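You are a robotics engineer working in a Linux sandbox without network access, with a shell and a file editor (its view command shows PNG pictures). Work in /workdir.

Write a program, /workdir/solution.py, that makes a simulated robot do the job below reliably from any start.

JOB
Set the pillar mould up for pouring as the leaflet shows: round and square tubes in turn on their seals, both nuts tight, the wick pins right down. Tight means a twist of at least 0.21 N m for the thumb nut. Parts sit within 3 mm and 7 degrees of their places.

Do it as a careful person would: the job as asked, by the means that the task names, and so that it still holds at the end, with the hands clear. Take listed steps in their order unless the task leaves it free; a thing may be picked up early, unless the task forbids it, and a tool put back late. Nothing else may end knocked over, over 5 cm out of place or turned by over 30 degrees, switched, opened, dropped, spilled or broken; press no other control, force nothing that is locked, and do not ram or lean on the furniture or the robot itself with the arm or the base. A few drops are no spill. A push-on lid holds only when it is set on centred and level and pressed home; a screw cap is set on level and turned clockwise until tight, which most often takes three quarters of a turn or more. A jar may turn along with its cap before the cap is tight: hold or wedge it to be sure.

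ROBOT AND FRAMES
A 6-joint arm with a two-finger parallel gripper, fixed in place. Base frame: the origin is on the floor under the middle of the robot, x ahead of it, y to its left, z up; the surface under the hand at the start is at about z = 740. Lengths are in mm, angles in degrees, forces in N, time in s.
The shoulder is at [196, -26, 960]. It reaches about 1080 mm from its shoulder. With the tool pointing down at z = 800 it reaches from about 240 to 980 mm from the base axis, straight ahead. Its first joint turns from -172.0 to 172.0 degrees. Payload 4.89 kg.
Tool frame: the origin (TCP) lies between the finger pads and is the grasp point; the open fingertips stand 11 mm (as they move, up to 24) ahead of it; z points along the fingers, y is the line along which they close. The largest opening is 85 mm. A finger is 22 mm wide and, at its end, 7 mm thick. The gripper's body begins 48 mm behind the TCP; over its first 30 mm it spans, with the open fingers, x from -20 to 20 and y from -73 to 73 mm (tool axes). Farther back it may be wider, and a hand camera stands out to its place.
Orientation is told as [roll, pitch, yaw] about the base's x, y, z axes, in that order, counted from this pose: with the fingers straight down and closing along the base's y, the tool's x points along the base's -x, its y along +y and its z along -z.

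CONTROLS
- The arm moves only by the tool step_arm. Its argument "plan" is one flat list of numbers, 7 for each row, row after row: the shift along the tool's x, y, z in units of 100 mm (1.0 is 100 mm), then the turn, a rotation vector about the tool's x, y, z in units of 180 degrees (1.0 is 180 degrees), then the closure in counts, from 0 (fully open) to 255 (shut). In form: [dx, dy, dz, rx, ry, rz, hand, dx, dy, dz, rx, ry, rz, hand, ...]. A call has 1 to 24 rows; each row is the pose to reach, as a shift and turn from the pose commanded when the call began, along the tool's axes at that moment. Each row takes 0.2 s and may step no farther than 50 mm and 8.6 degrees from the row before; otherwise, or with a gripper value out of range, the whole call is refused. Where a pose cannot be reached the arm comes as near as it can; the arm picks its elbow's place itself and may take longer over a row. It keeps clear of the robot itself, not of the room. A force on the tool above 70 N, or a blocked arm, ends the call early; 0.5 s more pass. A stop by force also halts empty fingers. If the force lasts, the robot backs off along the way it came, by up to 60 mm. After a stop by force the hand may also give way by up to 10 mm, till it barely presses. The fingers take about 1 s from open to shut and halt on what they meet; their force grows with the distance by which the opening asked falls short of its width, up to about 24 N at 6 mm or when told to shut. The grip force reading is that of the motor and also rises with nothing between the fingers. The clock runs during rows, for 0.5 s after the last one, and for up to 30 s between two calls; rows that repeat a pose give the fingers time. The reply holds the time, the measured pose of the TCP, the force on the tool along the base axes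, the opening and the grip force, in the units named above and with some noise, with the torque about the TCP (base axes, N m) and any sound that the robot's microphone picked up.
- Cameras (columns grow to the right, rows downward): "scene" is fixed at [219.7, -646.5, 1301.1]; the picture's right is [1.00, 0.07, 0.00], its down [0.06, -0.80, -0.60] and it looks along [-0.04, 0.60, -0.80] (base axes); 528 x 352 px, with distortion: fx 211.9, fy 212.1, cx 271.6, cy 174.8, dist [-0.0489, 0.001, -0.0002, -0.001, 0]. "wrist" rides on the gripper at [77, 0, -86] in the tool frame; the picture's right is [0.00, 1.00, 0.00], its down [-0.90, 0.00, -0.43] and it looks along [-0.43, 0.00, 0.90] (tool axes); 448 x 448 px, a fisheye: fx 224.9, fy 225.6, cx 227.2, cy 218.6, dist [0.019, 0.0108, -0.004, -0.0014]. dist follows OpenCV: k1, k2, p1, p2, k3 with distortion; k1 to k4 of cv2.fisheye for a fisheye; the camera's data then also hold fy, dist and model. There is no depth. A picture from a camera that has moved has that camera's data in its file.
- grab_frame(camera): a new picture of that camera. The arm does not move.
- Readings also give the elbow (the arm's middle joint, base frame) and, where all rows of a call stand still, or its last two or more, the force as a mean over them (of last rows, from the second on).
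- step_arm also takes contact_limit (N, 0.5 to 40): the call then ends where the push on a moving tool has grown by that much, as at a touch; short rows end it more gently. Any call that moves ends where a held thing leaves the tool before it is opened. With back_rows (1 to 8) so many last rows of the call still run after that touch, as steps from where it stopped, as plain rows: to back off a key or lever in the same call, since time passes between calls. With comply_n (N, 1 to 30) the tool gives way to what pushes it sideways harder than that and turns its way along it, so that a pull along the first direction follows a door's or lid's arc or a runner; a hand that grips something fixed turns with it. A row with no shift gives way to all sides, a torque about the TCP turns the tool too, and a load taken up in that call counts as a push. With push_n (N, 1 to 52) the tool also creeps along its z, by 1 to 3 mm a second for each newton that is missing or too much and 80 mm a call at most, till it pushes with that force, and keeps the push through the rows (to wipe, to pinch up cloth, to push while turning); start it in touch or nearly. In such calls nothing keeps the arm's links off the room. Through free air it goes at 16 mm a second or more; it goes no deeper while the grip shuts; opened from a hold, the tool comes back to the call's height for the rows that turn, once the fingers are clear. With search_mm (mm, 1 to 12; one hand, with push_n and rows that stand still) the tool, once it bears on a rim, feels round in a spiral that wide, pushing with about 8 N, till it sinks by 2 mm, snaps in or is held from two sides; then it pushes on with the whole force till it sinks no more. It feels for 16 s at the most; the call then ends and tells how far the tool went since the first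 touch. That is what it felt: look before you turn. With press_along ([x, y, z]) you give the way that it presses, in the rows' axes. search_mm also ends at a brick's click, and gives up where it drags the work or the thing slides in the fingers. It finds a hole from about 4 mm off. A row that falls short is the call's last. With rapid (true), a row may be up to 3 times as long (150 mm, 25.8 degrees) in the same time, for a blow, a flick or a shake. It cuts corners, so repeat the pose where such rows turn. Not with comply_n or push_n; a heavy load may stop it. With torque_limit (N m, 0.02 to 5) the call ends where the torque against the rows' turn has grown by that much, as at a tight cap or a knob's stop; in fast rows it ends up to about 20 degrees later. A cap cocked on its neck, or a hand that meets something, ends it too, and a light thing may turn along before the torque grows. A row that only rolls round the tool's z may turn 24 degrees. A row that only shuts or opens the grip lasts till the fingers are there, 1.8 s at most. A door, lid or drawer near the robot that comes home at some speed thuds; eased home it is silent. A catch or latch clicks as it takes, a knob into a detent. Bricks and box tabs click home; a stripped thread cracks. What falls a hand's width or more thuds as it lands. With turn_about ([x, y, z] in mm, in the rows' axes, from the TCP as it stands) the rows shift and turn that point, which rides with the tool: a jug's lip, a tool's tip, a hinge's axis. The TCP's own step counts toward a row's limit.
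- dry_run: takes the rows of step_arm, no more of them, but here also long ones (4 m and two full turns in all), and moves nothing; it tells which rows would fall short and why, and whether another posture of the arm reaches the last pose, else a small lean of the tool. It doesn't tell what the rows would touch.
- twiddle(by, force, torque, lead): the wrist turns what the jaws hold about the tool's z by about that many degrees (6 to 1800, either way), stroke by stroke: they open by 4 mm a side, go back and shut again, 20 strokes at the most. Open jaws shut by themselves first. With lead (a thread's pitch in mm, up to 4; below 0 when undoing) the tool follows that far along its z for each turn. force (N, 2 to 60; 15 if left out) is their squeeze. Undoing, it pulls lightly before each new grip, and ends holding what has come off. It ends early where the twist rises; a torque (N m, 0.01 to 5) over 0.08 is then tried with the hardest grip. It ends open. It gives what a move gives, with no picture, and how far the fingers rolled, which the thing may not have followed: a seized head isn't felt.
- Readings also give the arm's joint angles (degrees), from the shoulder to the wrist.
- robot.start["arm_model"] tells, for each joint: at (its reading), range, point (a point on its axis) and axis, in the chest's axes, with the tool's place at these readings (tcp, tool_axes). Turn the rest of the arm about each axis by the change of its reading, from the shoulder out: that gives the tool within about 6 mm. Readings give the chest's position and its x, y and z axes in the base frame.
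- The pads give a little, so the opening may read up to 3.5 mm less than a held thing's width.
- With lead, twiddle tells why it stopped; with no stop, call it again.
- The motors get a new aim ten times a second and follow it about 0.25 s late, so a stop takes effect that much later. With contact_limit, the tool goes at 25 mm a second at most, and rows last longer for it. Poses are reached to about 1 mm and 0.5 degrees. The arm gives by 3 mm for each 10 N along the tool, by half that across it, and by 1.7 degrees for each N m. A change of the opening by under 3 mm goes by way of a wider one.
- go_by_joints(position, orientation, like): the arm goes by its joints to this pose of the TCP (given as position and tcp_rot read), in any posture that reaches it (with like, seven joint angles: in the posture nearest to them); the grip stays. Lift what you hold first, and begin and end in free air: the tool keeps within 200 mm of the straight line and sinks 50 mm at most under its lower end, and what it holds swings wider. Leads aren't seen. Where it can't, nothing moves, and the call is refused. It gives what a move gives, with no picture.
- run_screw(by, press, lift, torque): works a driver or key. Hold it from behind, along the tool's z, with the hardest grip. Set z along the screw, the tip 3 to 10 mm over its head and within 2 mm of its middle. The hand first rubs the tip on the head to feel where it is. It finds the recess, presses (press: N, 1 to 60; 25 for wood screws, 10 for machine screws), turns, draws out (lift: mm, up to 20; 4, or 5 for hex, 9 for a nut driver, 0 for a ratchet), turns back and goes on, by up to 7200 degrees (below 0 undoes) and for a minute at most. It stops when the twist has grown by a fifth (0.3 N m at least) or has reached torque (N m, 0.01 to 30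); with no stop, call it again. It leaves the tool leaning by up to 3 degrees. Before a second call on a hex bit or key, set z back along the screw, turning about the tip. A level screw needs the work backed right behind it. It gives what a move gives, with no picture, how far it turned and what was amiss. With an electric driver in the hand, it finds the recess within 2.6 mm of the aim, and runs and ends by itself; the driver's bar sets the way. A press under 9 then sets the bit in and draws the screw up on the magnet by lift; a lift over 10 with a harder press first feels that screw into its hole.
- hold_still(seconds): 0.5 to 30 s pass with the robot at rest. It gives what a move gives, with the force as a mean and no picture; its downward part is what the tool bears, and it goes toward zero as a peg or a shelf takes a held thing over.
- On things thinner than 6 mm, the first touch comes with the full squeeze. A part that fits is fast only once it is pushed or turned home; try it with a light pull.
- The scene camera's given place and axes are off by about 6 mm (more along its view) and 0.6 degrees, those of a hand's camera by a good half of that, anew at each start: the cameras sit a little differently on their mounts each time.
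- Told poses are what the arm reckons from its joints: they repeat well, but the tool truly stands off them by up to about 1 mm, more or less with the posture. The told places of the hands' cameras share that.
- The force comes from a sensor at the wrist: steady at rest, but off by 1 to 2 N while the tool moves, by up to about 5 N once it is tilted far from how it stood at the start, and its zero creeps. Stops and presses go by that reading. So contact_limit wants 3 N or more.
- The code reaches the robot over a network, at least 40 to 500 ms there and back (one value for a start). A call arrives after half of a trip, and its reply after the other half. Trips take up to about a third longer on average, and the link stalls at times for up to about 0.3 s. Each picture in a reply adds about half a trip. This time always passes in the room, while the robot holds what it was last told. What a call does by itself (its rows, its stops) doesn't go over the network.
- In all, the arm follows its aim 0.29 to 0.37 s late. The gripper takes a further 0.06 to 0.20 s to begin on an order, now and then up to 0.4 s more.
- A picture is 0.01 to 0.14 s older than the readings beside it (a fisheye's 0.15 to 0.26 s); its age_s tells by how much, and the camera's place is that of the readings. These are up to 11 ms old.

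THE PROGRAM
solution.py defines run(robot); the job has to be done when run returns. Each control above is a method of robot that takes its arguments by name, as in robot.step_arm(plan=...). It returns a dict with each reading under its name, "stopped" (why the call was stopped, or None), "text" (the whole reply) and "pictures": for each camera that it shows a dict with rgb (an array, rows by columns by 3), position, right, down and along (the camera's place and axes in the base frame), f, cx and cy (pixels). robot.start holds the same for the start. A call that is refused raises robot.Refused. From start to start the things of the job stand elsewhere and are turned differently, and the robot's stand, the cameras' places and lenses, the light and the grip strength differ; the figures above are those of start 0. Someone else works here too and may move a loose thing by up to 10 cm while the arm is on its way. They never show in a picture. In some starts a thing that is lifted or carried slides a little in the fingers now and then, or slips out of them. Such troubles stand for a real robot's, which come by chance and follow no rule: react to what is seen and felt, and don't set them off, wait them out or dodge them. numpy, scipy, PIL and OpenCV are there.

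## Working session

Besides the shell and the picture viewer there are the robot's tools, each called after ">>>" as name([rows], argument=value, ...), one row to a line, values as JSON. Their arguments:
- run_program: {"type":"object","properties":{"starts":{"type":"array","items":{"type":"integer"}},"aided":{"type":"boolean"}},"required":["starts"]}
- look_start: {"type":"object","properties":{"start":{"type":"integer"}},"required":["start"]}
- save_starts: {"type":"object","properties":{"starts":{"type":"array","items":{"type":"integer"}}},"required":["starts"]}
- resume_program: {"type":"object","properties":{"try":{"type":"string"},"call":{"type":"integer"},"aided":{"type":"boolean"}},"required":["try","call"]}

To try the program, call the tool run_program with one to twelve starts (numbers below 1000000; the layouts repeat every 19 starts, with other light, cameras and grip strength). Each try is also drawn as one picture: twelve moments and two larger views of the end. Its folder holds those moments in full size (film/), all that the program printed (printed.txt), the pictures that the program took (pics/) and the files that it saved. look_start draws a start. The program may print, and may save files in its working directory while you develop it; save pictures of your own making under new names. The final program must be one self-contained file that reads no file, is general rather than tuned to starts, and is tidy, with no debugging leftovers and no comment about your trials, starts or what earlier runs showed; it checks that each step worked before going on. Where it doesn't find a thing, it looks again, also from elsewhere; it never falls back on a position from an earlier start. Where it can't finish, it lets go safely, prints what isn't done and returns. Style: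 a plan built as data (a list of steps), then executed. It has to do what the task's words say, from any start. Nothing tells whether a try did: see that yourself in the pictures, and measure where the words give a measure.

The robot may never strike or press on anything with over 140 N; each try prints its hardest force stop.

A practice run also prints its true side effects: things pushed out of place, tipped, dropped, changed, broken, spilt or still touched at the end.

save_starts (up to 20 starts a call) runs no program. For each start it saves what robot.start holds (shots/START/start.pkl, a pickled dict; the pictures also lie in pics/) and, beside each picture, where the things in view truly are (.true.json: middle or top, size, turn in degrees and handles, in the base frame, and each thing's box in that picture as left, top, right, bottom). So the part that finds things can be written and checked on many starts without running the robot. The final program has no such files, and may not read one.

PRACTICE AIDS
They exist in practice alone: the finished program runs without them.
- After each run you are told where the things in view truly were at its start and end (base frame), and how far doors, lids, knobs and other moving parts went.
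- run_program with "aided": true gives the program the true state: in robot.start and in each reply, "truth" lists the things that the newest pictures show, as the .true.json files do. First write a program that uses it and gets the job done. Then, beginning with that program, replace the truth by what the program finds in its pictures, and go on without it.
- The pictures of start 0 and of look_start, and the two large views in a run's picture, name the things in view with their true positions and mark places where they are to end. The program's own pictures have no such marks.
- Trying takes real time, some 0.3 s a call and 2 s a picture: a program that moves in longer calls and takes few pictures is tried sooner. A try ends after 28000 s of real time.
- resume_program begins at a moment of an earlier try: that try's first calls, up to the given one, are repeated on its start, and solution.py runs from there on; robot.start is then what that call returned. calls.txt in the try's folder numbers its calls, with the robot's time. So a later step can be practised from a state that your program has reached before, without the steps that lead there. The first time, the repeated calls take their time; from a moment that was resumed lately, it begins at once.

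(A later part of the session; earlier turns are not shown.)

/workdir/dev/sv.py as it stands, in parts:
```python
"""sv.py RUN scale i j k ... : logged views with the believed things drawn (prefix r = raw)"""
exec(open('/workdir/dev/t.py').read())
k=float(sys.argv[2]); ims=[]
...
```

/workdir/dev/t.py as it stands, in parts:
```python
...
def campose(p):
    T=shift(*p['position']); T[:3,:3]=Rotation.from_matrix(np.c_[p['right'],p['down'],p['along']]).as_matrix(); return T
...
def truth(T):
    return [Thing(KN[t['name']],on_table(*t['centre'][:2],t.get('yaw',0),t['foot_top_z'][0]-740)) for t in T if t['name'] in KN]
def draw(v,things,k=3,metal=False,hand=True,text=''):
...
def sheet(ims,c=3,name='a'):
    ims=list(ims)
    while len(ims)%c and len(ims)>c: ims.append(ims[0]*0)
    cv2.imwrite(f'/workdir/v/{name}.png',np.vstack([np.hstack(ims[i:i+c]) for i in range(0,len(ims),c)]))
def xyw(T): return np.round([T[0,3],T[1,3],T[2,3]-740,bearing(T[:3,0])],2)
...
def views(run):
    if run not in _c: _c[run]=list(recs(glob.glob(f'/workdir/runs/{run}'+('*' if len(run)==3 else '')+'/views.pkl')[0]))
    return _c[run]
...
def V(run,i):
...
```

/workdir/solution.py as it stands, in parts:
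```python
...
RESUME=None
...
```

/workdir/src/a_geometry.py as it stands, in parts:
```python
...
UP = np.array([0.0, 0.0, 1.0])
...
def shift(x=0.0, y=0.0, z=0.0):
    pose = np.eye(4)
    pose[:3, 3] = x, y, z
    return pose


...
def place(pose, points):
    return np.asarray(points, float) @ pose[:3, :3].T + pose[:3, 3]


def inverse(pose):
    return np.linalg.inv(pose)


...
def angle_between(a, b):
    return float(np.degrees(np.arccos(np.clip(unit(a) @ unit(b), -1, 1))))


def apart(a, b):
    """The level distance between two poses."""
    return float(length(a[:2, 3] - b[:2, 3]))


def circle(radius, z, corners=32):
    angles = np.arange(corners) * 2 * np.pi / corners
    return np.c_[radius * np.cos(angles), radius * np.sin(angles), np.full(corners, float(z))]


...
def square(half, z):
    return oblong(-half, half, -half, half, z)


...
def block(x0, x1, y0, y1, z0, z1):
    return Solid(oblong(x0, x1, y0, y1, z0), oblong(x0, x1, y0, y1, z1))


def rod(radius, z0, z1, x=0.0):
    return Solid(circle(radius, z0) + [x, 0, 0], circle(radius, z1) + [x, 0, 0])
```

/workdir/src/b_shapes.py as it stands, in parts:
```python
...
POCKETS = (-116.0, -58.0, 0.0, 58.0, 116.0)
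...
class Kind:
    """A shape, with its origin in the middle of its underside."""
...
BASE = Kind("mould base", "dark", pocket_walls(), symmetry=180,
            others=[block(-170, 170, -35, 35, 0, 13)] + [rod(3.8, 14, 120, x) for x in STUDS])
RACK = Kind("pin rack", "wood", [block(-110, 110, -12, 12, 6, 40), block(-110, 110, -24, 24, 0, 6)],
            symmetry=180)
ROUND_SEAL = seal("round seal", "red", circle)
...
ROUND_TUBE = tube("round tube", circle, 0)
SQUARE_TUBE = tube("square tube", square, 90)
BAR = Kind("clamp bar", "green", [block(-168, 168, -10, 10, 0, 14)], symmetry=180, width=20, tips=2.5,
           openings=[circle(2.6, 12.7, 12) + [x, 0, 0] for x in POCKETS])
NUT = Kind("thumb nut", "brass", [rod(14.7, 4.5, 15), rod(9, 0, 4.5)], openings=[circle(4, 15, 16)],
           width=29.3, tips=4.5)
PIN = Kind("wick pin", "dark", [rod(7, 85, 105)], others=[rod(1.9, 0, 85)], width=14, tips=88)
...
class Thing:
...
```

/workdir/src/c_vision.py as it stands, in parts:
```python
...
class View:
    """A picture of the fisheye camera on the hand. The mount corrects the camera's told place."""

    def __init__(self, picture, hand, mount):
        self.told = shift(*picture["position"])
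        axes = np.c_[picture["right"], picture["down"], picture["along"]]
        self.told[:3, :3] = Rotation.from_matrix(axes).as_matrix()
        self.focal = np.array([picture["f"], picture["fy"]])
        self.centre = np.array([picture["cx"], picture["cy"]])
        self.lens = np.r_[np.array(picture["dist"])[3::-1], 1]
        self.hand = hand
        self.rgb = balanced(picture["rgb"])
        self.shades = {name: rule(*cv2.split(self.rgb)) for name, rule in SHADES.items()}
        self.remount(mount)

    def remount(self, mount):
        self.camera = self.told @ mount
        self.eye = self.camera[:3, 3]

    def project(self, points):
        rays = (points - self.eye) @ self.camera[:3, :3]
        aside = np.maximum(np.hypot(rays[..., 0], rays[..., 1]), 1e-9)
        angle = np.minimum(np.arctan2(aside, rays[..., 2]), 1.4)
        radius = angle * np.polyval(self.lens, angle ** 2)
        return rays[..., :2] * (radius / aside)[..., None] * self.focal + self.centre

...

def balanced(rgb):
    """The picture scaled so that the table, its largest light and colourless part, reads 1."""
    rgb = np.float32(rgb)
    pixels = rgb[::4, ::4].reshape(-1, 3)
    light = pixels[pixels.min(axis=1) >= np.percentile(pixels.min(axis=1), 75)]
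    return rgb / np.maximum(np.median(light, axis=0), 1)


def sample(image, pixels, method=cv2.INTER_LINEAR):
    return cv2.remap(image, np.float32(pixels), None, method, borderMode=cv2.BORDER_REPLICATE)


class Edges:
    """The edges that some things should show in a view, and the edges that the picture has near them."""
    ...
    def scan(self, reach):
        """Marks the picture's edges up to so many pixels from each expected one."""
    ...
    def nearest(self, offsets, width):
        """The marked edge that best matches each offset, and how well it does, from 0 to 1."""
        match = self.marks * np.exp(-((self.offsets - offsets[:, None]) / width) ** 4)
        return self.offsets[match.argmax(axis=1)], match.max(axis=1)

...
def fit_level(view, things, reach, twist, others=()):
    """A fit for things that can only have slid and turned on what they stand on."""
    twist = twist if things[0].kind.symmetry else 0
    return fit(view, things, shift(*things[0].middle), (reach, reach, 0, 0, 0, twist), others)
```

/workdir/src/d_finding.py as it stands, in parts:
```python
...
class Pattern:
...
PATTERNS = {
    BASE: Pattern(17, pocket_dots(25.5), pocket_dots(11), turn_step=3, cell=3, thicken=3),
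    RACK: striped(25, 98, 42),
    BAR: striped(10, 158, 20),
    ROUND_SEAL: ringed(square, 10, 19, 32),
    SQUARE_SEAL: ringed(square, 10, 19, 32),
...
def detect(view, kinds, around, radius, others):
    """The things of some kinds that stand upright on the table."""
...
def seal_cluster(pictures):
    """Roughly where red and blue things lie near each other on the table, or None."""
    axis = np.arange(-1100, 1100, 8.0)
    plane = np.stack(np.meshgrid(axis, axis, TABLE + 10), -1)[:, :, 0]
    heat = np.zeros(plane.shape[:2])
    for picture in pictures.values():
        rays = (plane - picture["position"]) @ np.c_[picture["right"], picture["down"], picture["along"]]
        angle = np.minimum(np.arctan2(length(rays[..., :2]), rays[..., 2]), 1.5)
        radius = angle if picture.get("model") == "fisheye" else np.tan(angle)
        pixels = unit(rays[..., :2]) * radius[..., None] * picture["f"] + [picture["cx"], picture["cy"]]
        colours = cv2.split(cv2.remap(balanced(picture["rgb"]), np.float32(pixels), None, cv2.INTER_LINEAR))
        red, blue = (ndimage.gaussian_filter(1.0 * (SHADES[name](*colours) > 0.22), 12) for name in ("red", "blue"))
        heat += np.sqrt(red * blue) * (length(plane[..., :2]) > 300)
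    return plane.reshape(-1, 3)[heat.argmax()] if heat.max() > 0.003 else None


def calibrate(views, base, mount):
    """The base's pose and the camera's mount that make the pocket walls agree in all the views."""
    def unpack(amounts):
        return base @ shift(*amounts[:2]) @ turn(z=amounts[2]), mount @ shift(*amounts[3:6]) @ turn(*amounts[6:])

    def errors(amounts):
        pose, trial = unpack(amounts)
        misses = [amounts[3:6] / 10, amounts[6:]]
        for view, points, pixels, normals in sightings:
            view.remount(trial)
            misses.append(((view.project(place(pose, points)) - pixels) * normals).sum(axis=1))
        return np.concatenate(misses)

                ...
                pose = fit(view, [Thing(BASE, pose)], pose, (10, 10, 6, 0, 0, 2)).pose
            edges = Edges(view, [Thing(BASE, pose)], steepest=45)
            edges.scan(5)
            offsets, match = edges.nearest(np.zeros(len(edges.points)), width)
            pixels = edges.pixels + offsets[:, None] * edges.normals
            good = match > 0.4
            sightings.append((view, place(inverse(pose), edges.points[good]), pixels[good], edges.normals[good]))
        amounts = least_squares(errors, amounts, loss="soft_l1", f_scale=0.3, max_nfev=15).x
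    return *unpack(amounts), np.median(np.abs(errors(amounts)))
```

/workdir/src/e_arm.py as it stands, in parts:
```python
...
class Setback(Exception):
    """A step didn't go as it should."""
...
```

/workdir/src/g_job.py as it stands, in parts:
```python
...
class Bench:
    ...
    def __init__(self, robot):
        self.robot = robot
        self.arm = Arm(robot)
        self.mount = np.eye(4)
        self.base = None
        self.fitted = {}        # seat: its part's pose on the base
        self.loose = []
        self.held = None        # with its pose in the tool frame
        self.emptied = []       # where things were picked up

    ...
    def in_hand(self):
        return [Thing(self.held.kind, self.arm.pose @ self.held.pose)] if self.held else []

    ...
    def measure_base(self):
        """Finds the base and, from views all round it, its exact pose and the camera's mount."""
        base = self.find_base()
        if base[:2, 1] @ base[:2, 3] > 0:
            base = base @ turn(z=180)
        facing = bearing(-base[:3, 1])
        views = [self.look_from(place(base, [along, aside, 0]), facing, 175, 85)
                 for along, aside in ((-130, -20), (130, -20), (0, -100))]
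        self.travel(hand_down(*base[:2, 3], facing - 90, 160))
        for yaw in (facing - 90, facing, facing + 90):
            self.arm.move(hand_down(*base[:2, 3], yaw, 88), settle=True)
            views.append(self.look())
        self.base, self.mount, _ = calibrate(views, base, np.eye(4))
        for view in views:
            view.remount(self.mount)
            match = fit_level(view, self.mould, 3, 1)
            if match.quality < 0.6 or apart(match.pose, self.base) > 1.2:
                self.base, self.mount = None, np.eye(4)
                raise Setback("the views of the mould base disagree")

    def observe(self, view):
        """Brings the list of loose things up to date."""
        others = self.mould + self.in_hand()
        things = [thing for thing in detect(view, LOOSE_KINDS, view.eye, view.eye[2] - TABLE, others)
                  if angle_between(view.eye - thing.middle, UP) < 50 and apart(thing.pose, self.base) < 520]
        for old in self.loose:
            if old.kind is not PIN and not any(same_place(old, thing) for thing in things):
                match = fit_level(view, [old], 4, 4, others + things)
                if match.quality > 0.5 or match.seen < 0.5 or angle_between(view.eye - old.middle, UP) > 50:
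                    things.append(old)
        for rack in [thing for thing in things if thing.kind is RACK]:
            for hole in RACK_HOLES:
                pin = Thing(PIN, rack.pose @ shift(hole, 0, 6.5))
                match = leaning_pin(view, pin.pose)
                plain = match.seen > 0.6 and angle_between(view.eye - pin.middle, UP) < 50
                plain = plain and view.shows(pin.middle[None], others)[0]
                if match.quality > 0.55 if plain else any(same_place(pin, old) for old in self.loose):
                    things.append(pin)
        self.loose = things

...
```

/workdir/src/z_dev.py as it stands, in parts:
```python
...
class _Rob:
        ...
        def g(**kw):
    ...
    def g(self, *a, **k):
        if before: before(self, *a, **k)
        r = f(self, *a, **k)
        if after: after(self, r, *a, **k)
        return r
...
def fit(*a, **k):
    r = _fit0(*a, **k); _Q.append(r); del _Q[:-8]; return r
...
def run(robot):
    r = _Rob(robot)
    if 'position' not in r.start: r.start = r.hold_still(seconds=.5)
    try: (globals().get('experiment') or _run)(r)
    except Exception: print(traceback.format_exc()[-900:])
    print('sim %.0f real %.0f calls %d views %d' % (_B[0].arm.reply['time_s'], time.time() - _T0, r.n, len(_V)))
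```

View /workdir/v/b.png

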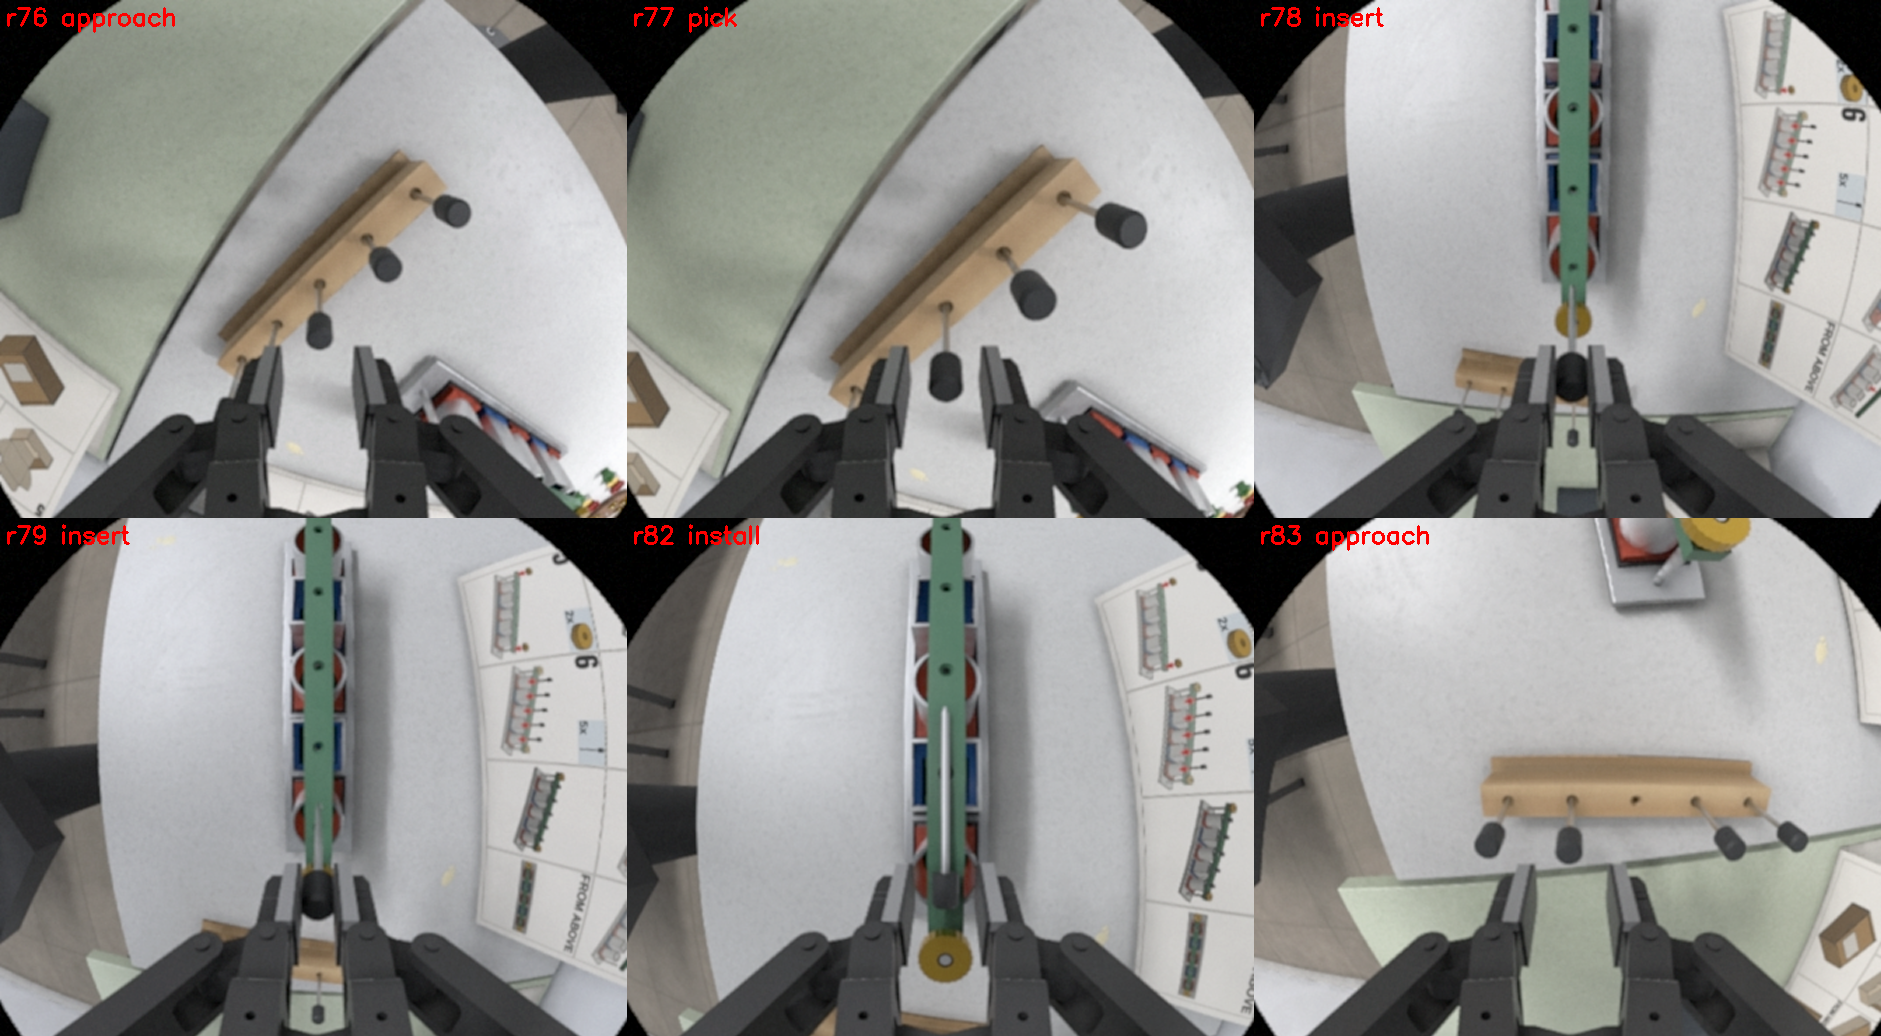

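View /workdir/v/a.png

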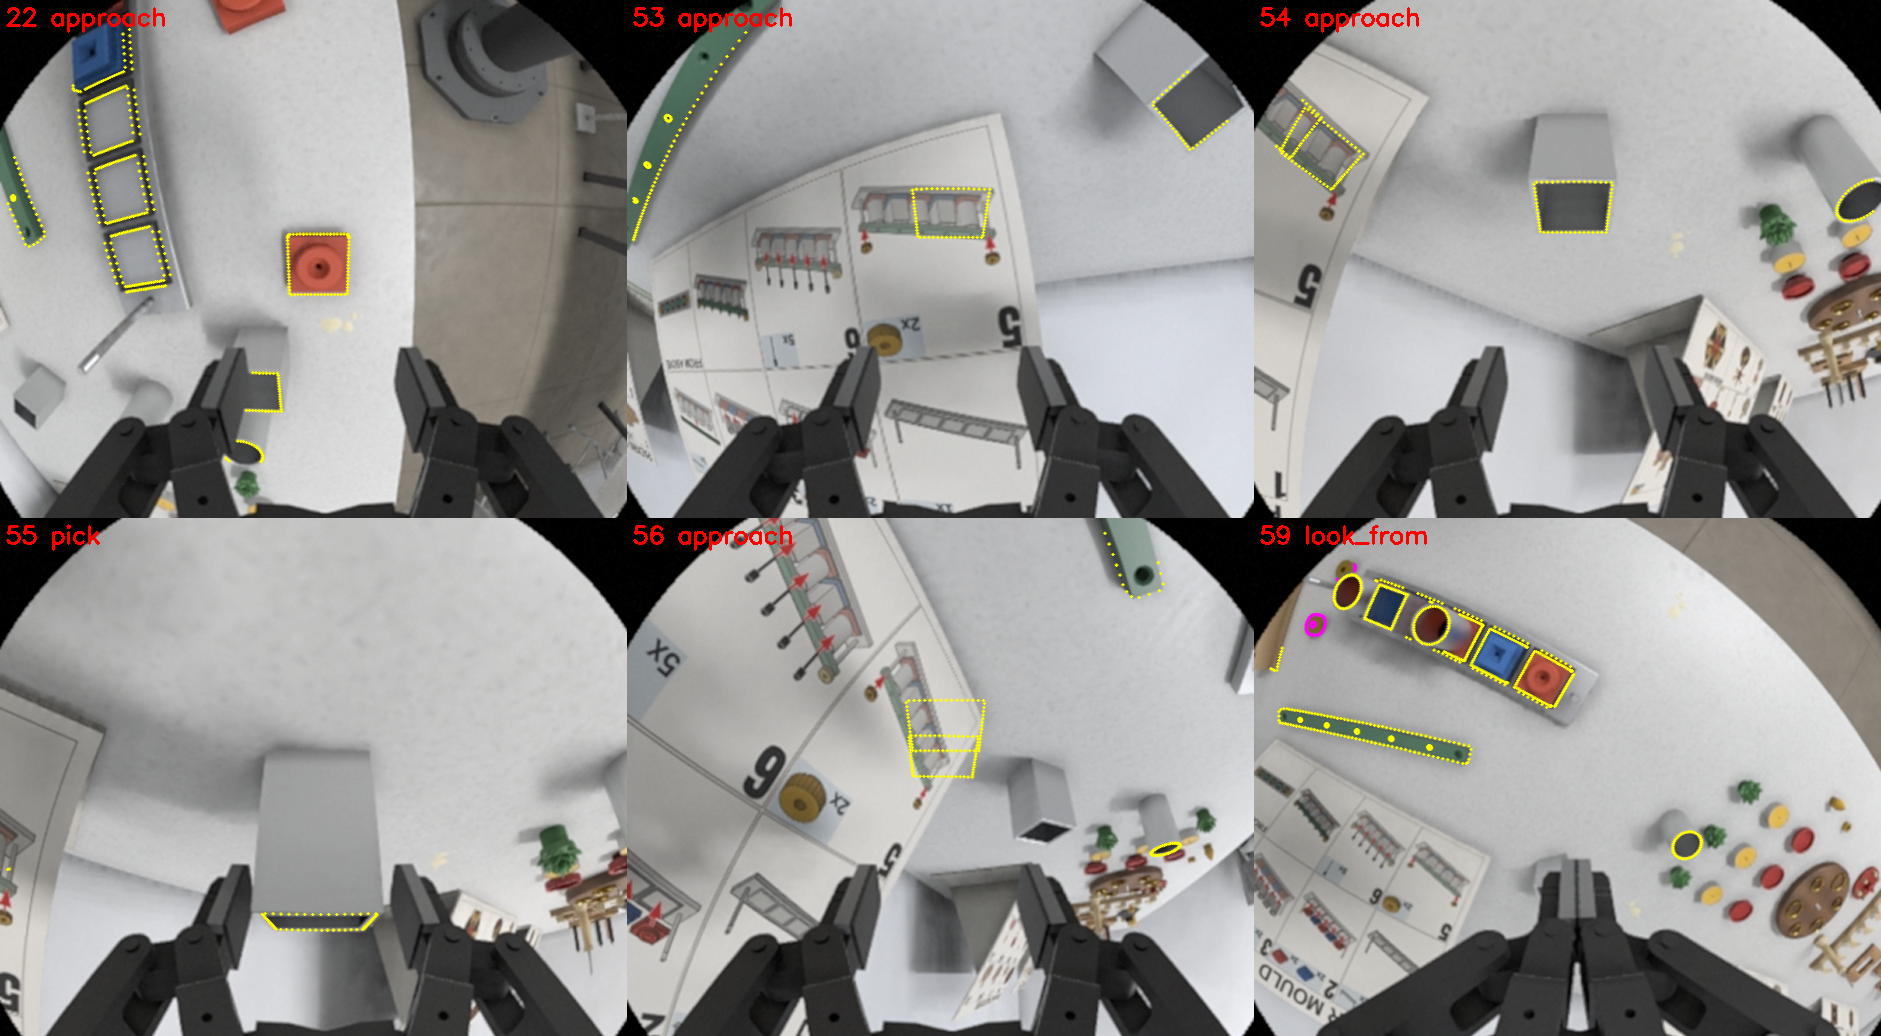

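```bash
cd /workdir && cat > dev/ed.py <<'EOF'
import glob
def rep(f,a,b,n=1):
    f=glob.glob(f'/workdir/src/{f}_*.py')[0] if len(f)==1 else f
    s=open(f).read(); assert s.count(a)>=1 and (n==0 or s.count(a)==n),(s.count(a),a); open(f,'w').write(s.replace(a,b))
def between(f,a,b,new):
    f=glob.glob(f'/workdir/src/{f}_*.py')[0]
    s=open(f).read(); assert s.count(a)==1,(s.count(a),a); i=s.index(a); j=s.index(b,i+len(a)) if b else len(s); open(f,'w').write(s[:i]+new+s[j:])
EOF
python3 - <<'EOF'
exec(open('/workdir/dev/ed.py').read())
between('c','    """A picture of the fisheye','        self.focal','''    """A picture of the fisheye camera on the hand. The mount is the camera's pose in the tool frame."""

    def __init__(self, picture, hand, mount):
''')
rep('c','self.told @ mount','self.hand.pose @ mount')
rep('g','        self.mount = np.eye(4)\n','        self.mount = inverse(self.arm.pose) @ camera_pose(robot.start["pictures"]["wrist"])\n')
rep('c','def balanced','''def camera_pose(picture):
    pose = shift(*picture["position"])
    pose[:3, :3] = Rotation.from_matrix(np.c_[picture["right"], picture["down"], picture["along"]]).as_matrix()
    return pose


def balanced''')
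rep('d','''(plane - picture["position"]) @ np.c_[picture["right"], picture["down"], picture["along"]]''','place(inverse(camera_pose(picture)), plane)')
between('g','        self.base, self.mount, _ = calibrate','    def observe','''        base, mount = calibrate(views, base, self.mount)
        for view in views:
            view.remount(mount)
            match = fit_level(view, [Thing(BASE, base)], 3, 1)
            if match.quality < 0.6 or apart(match.pose, base) > 1.2:
                raise Setback("the views of the mould base disagree")
        self.base, self.mount = base, mount

''')
rep('d','    return *unpack(amounts), np.median(np.abs(errors(amounts)))','    return unpack(amounts)')
rep('z',"    if 'position' not in r.start: r.start = r.hold_still(seconds=.5)","    if RESUME: r.start = {**r.hold_still(seconds=.5), 'pictures': r.grab_frame(camera='wrist')['pictures']}")
EOF
cat > /tmp/e8.py <<'EOF'
exec(open('/workdir/dev/t.py').read())
for run in ('010_start1','010_start5','010_start2'):
    R=views(run); vs=[V(run,i) for i in range(1,7)]
    B,M=calibrate(vs,R[8]['state']['base'],inverse(R[0]['hand'])@campose(R[0]['pic']))
    print(run,xyw(B),M[:3,3],[round(apart(fit_level(v,[Thing(BASE,B)],3,1).pose,B),2) for v in vs])
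    for r in R: r['mount']=r['state']['mount']=M; r['state']['base']=B
    with open(f'/workdir/runs/{run}/views.pkl','wb') as f:
        for r in R: pickle.dump(r,f)
    out=[]
    for i,r in enumerate(R):
        if r['by']=='insert' and R[i-1]['by']=='pick':
            v=V(run,i); b=v.b
            for s in b.fitted: b.fitted[s]=s.pose if s.kind is not NUT else shift(s.along,0,106)
            m=fit(v,b.mould,B,(8,8,0,0,0,2),b.in_hand()+b.loose); d=xyw(inverse(B)@m.pose)
            out.append('%s(%.1f %.1f %.2f q%.2f)'%(b.held.kind.name.split()[1][0],d[0],d[1],d[3],m.quality))
    print(*out)
EOF
python3 /tmp/e8.py; cat > dev/zoom.py <<'EOF'
"""zoom.py RUN i j ... : the region between the fingers"""
exec(open('/workdir/dev/t.py').read())
ims=[]
for a in sys.argv[2:]:
    v=V(sys.argv[1],int(a.lstrip('r'))); im=draw(v,[] if a[0]=='r' else v.b.in_hand(),4,metal=True,hand=False)[680:1260,690:1090].copy(); cv2.putText(im,a,(5,25),0,.8,(0,0,255),2); ims.append(im)
sheet(ims,5)
EOF
python3 dev/zoom.py 010_start5 r77 r78 r79 r85 r86
```

```text
010_start1 [ 658.6  -411.89    0.     40.66] [ 74.65   2.58 -85.25] [0.2, 0.29, 0.15, 0.02, 0.14, 0.13]
s(-0.1 -0.0 -0.06 q1.00) s(-0.1 0.2 -0.01 q1.00) s(0.0 0.3 -0.01 q1.00) s(0.3 0.1 -0.16 q0.91) s(-0.3 0.3 -0.13 q0.93) t(0.7 0.3 -0.10 q0.87) t(-0.1 0.3 -0.17 q0.87) t(-0.0 0.3 -0.18 q0.96) t(-0.5 0.3 -0.20 q0.77) t(-0.8 0.2 -0.38 q0.83) b(-0.5 0.0 -0.40 q0.84) n(-0.3 0.6 0.11 q0.82) n(0.8 1.0 -0.79 q0.74)
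010_start5 [ 537.04 -329.19    0.     48.44] [ 77.23   1.49 -85.72] [0.22, 0.28, 0.39, 0.05, 0.12, 0.1]
s(0.1 -0.2 -0.12 q0.99) s(0.1 -0.0 -0.08 q0.99) s(0.0 0.3 -0.11 q0.99) s(0.1 -0.0 -0.30 q0.90) s(-0.1 0.4 -0.19 q0.92) t(0.9 -0.4 -0.46 q0.80) t(0.1 -0.1 -0.05 q0.91) t(-0.3 0.2 0.07 q0.97) t(-1.1 0.0 0.06 q0.73) t(-0.1 0.3 -0.08 q0.74) b(-0.0 -0.2 -0.10 q0.83) n(-0.4 -0.8 -0.29 q0.81) n(-0.7 0.6 -0.12 q0.80) p(0.3 -0.1 -0.20 q0.81) p(-0.1 -0.0 -0.11 q0.75)
010_start2 [ 722.11 -309.84    0.     45.91] [ 75.81  -1.37 -84.87] [0.09, 0.25, 0.18, 0.04, 0.13, 0.07]
s(-0.1 -0.1 0.02 q1.00) s(-0.1 0.0 0.01 q1.00) s(-0.3 -0.1 -0.24 q0.96) s(0.1 0.0 -0.11 q0.94) s(0.1 -0.0 -0.04 q0.94) t(0.4 0.1 -0.16 q0.83) t(0.6 0.1 -0.04 q0.87) t(-0.2 0.1 -0.10 q0.98)
```

View /workdir/v/a.png

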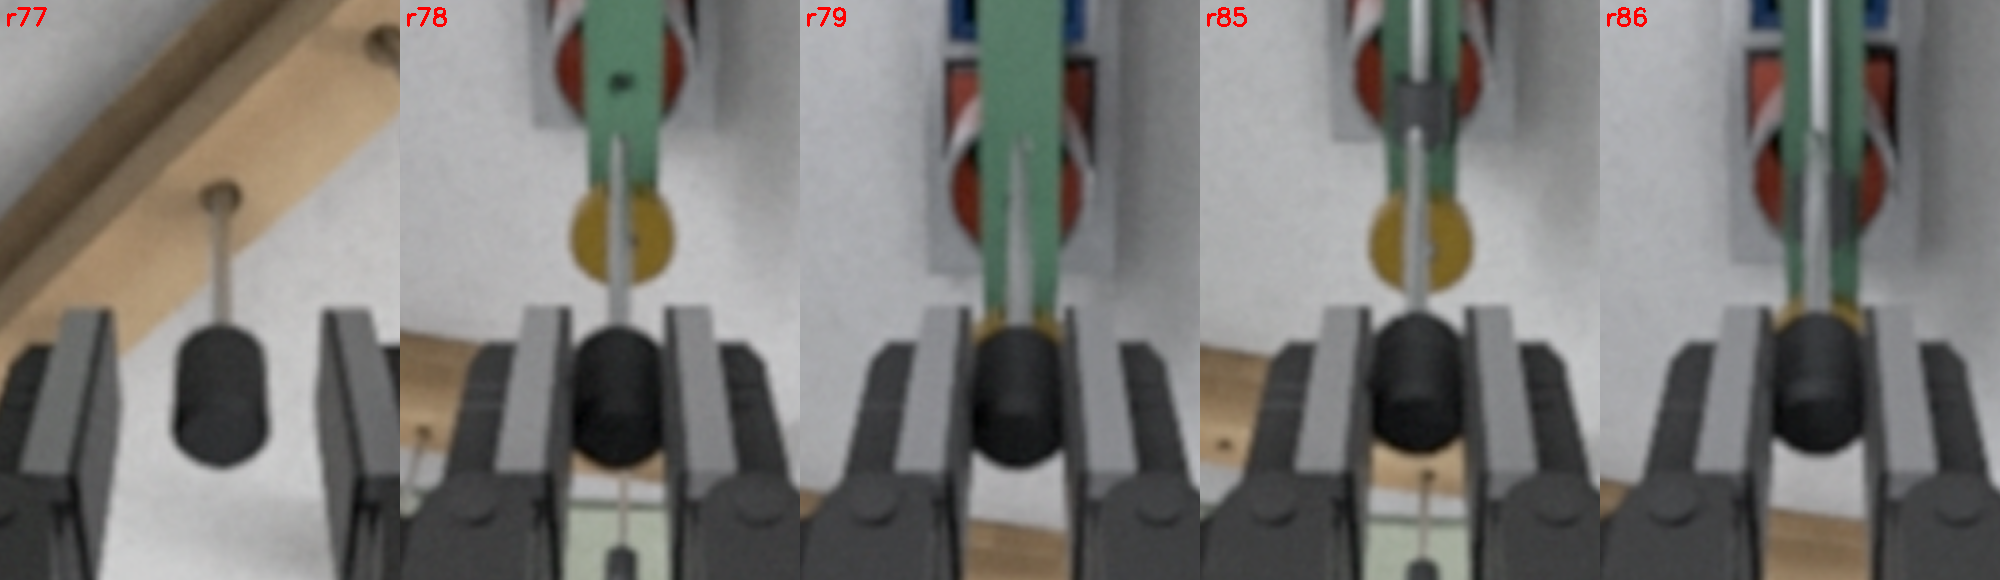

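```bash
cd /workdir && cat > /tmp/e9.py <<'EOF'
exec(open('/workdir/dev/t.py').read())
def shape(kind,make,x0):
    inst=[]
    for run in ('010_start1','010_start5','010_start2'):
        R=views(run)
        for i,r in enumerate(R):
            if r['by']=='pick':
                v=V(run,i); t=min(v.b.loose,key=lambda t:apart(t.pose,v.hand.pose)+(t.kind is RACK)*99)
                if t.kind is kind:
                    ts=[t] if kind is not PIN else [o for o in v.b.loose if o.kind is PIN]
                    for t in ts: inst.append((fit_level(v,[t],4,4).pose,[V(run,i-1),v]))
    x=np.r_[x0,np.zeros(2*len(inst))]; n=len(x0)
    def res(x,w):
        k=make(*x[:n]); out=[]
        for j,(p,vs) in enumerate(inst):
            for v in vs:
                e=Edges(v,[Thing(k,shift(*x[n+2*j:n+2*j+2])@p)])
                if len(e.points)<5: out+=[0]*8; continue
                e.scan(4); o,m=e.nearest(np.zeros(len(e.points)),w)
                a=np.arctan2(*e.normals.T)
                for c in np.arange(4)*np.pi/2:
                  for sh in (e.shades=='dark',e.shades!='dark'):
                    ww=m*np.maximum(np.cos(a-c),0)**2*sh; out.append((ww*o).sum()/(ww.sum()+.5))
        return np.array(out)
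    r0=res(x,2.5)
    for it in range(4):
        r=res(x,2.5); J=np.array([(res(x+d,2.5)-r)/.3 for d in .3*np.eye(len(x))]).T
        x-=np.linalg.solve(J.T@J+.3*np.eye(len(x)),J.T@r)
    print(kind.name,len(inst),x[:n],'rms %.2f -> %.2f'%(r0.std(),res(x,2.5).std()))
shape(PIN,lambda r,a,b:Kind('p','dark',[rod(r,a,b)],others=[rod(1.9,0,a)]),[7,85,105])
shape(NUT,lambda r,a,b,h:Kind('p','brass',[rod(r,a,b),rod(9,0,a)],openings=[circle(h,b,16)]),[14.7,4.5,15,4])
shape(ROUND_TUBE,lambda r,h:Kind('p','metal',[rod(21,0,h)],openings=[circle(r,h)]),[18.75,65])
shape(SQUARE_TUBE,lambda r,h:Kind('p','metal',[block(-21,21,-21,21,0,h)],openings=[square(r,h)]),[18.75,65])
shape(ROUND_SEAL,lambda r,a,h:Kind('p','red',[block(-r,r,-r,r,a,h),ROUND_SEAL.solids[1]]),[23,0,13])
shape(BAR,lambda w,h,r,z:Kind('p','green',[block(-168,168,-w,w,0,h)],openings=[circle(r,z,12)+[x,0,0] for x in POCKETS]),[10,14,2.6,12.7])
EOF
python3 /tmp/e9.py
cat > /tmp/e10.py <<'EOF'
exec(open('/workdir/dev/t.py').read())
rows={True:[],False:[]}
for run in ('010_start1','010_start5','010_start2'):
    R=views(run)
    for i,r in enumerate(R):
        if r['by'] in('approach','look_from') and i>6:
            v=V(run,i); T=[t for t in truth(v.truth) if t.kind.shade=='metal']
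            for t in detect(v,(ROUND_TUBE,SQUARE_TUBE),v.eye,v.eye[2]-740,v.b.mould):
                st=angle_between(v.eye-t.middle,UP)
                if st>50: continue
                ok=any(apart(t.pose,o.pose)<6 for o in T); kindok=any(apart(t.pose,o.pose)<6 and o.kind is t.kind for o in T)
                P=PATTERNS[t.kind].strong; pts=np.vstack([P,P*.66,P*.33])+65*UP
                c=sample(v.rgb,v.project(place(t.pose,pts))[None])[0]
                f=fit_level(v,[t],2,2,v.b.mould); g=fit(v,[t],shift(*t.middle),(1,1,0,0,0,0),v.b.mould,True)
                rows[ok].append((f.quality,g.quality,np.percentile(np.ptp(c,axis=1),90),np.median(c),np.percentile(c.mean(1),90),st,int(run[9:]),i,kindok,*place(inverse(v.b.base),t.pose[:3,3])[:2]))
a=np.array(rows[True]); print(len(a),'kind wrong',(a[:,8]==0).sum()); print(np.percentile(a[:,:6],[0,5,50,95,100],axis=0)); print(np.array(rows[False]))
EOF
python3 /tmp/e10.py
```

```text
wick pin 9 [  6.73  84.18 107.03] rms 0.28 -> 0.12
thumb nut 4 [14.06  4.7  15.15  4.15] rms 0.55 -> 0.36
round tube 8 [18.3  64.78] rms 0.43 -> 0.20
square tube 6 [18.37 64.86] rms 0.62 -> 0.49
round seal 10 [22.92  0.26 12.52] rms 0.30 -> 0.26
clamp bar 2 [10.05 13.02  2.51 12.1 ] rms 0.39 -> 0.37
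64 kind wrong 1
[[ 0.7   0.52  0.01  0.26  0.3  14.6 ]
 [ 0.81  0.66  0.01  0.27  0.31 16.84]
 [ 0.95  0.78  0.01  0.33  0.37 31.87]
 [ 0.98  0.91  0.02  0.39  0.44 48.11]
 [ 0.99  0.96  0.02  0.42  0.45 49.99]]
[[   0.82    0.57    0.07    0.54    0.64   45.14    1.      7.      0.      8.16 -251.54]
 [   0.7     0.41    0.      0.58    0.8    47.5     1.      7.      0.    184.81   26.11]
 [   0.66    0.48    0.06    0.33    0.4    33.91    1.     60.      0.      9.51 -252.03]
 [   0.83    0.63    0.06    0.54    0.64   38.23    5.      7.      0.    -92.   -224.39]
 [   0.72    0.45    0.06    0.52    0.62   36.14    5.      7.      0.   -136.79 -216.29]
 [   0.7     0.35    0.01    0.13    0.19   34.3     2.     22.      0.     -3.92  279.24]
 [   0.73    0.43    0.08    0.61    0.71   39.79    2.     53.      0.    101.43 -257.26]
 [   0.75    0.42    0.05    0.55    0.61   43.44    2.     54.      0.    125.07 -268.01]
 [   0.78    0.68    0.07    0.63    0.74   38.37    2.     59.      0.    129.08 -269.12]
 [   0.7     0.49    0.06    0.61    0.72   37.6     2.     59.      0.     86.42 -255.21]
 [   0.79    0.66    0.06    0.62    0.74   38.41    2.     63.      0.    129.09 -269.25]
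 [   0.74    0.52    0.06    0.61    0.71   37.64    2.     63.      0.     86.4  -255.27]
 [   0.8     0.67    0.06    0.62    0.74   38.37    2.     67.      0.    128.93 -268.98]
 [   0.72    0.53    0.06    0.61    0.7    37.6     2.     67.      0.     86.4  -255.01]
 [   0.81    0.68    0.06    0.63    0.74   38.52    2.     71.      0.    129.02 -269.33]
 [   0.7     0.47    0.07    0.61    0.71   37.75    2.     71.      0.     86.56 -255.46]
 [   0.82    0.67    0.06    0.62    0.73   38.46    2.     75.      0.    129.15 -269.4 ]
 [   0.73    0.53    0.06    0.61    0.71   37.68    2.     75.      0.     86.91 -255.44]]
```

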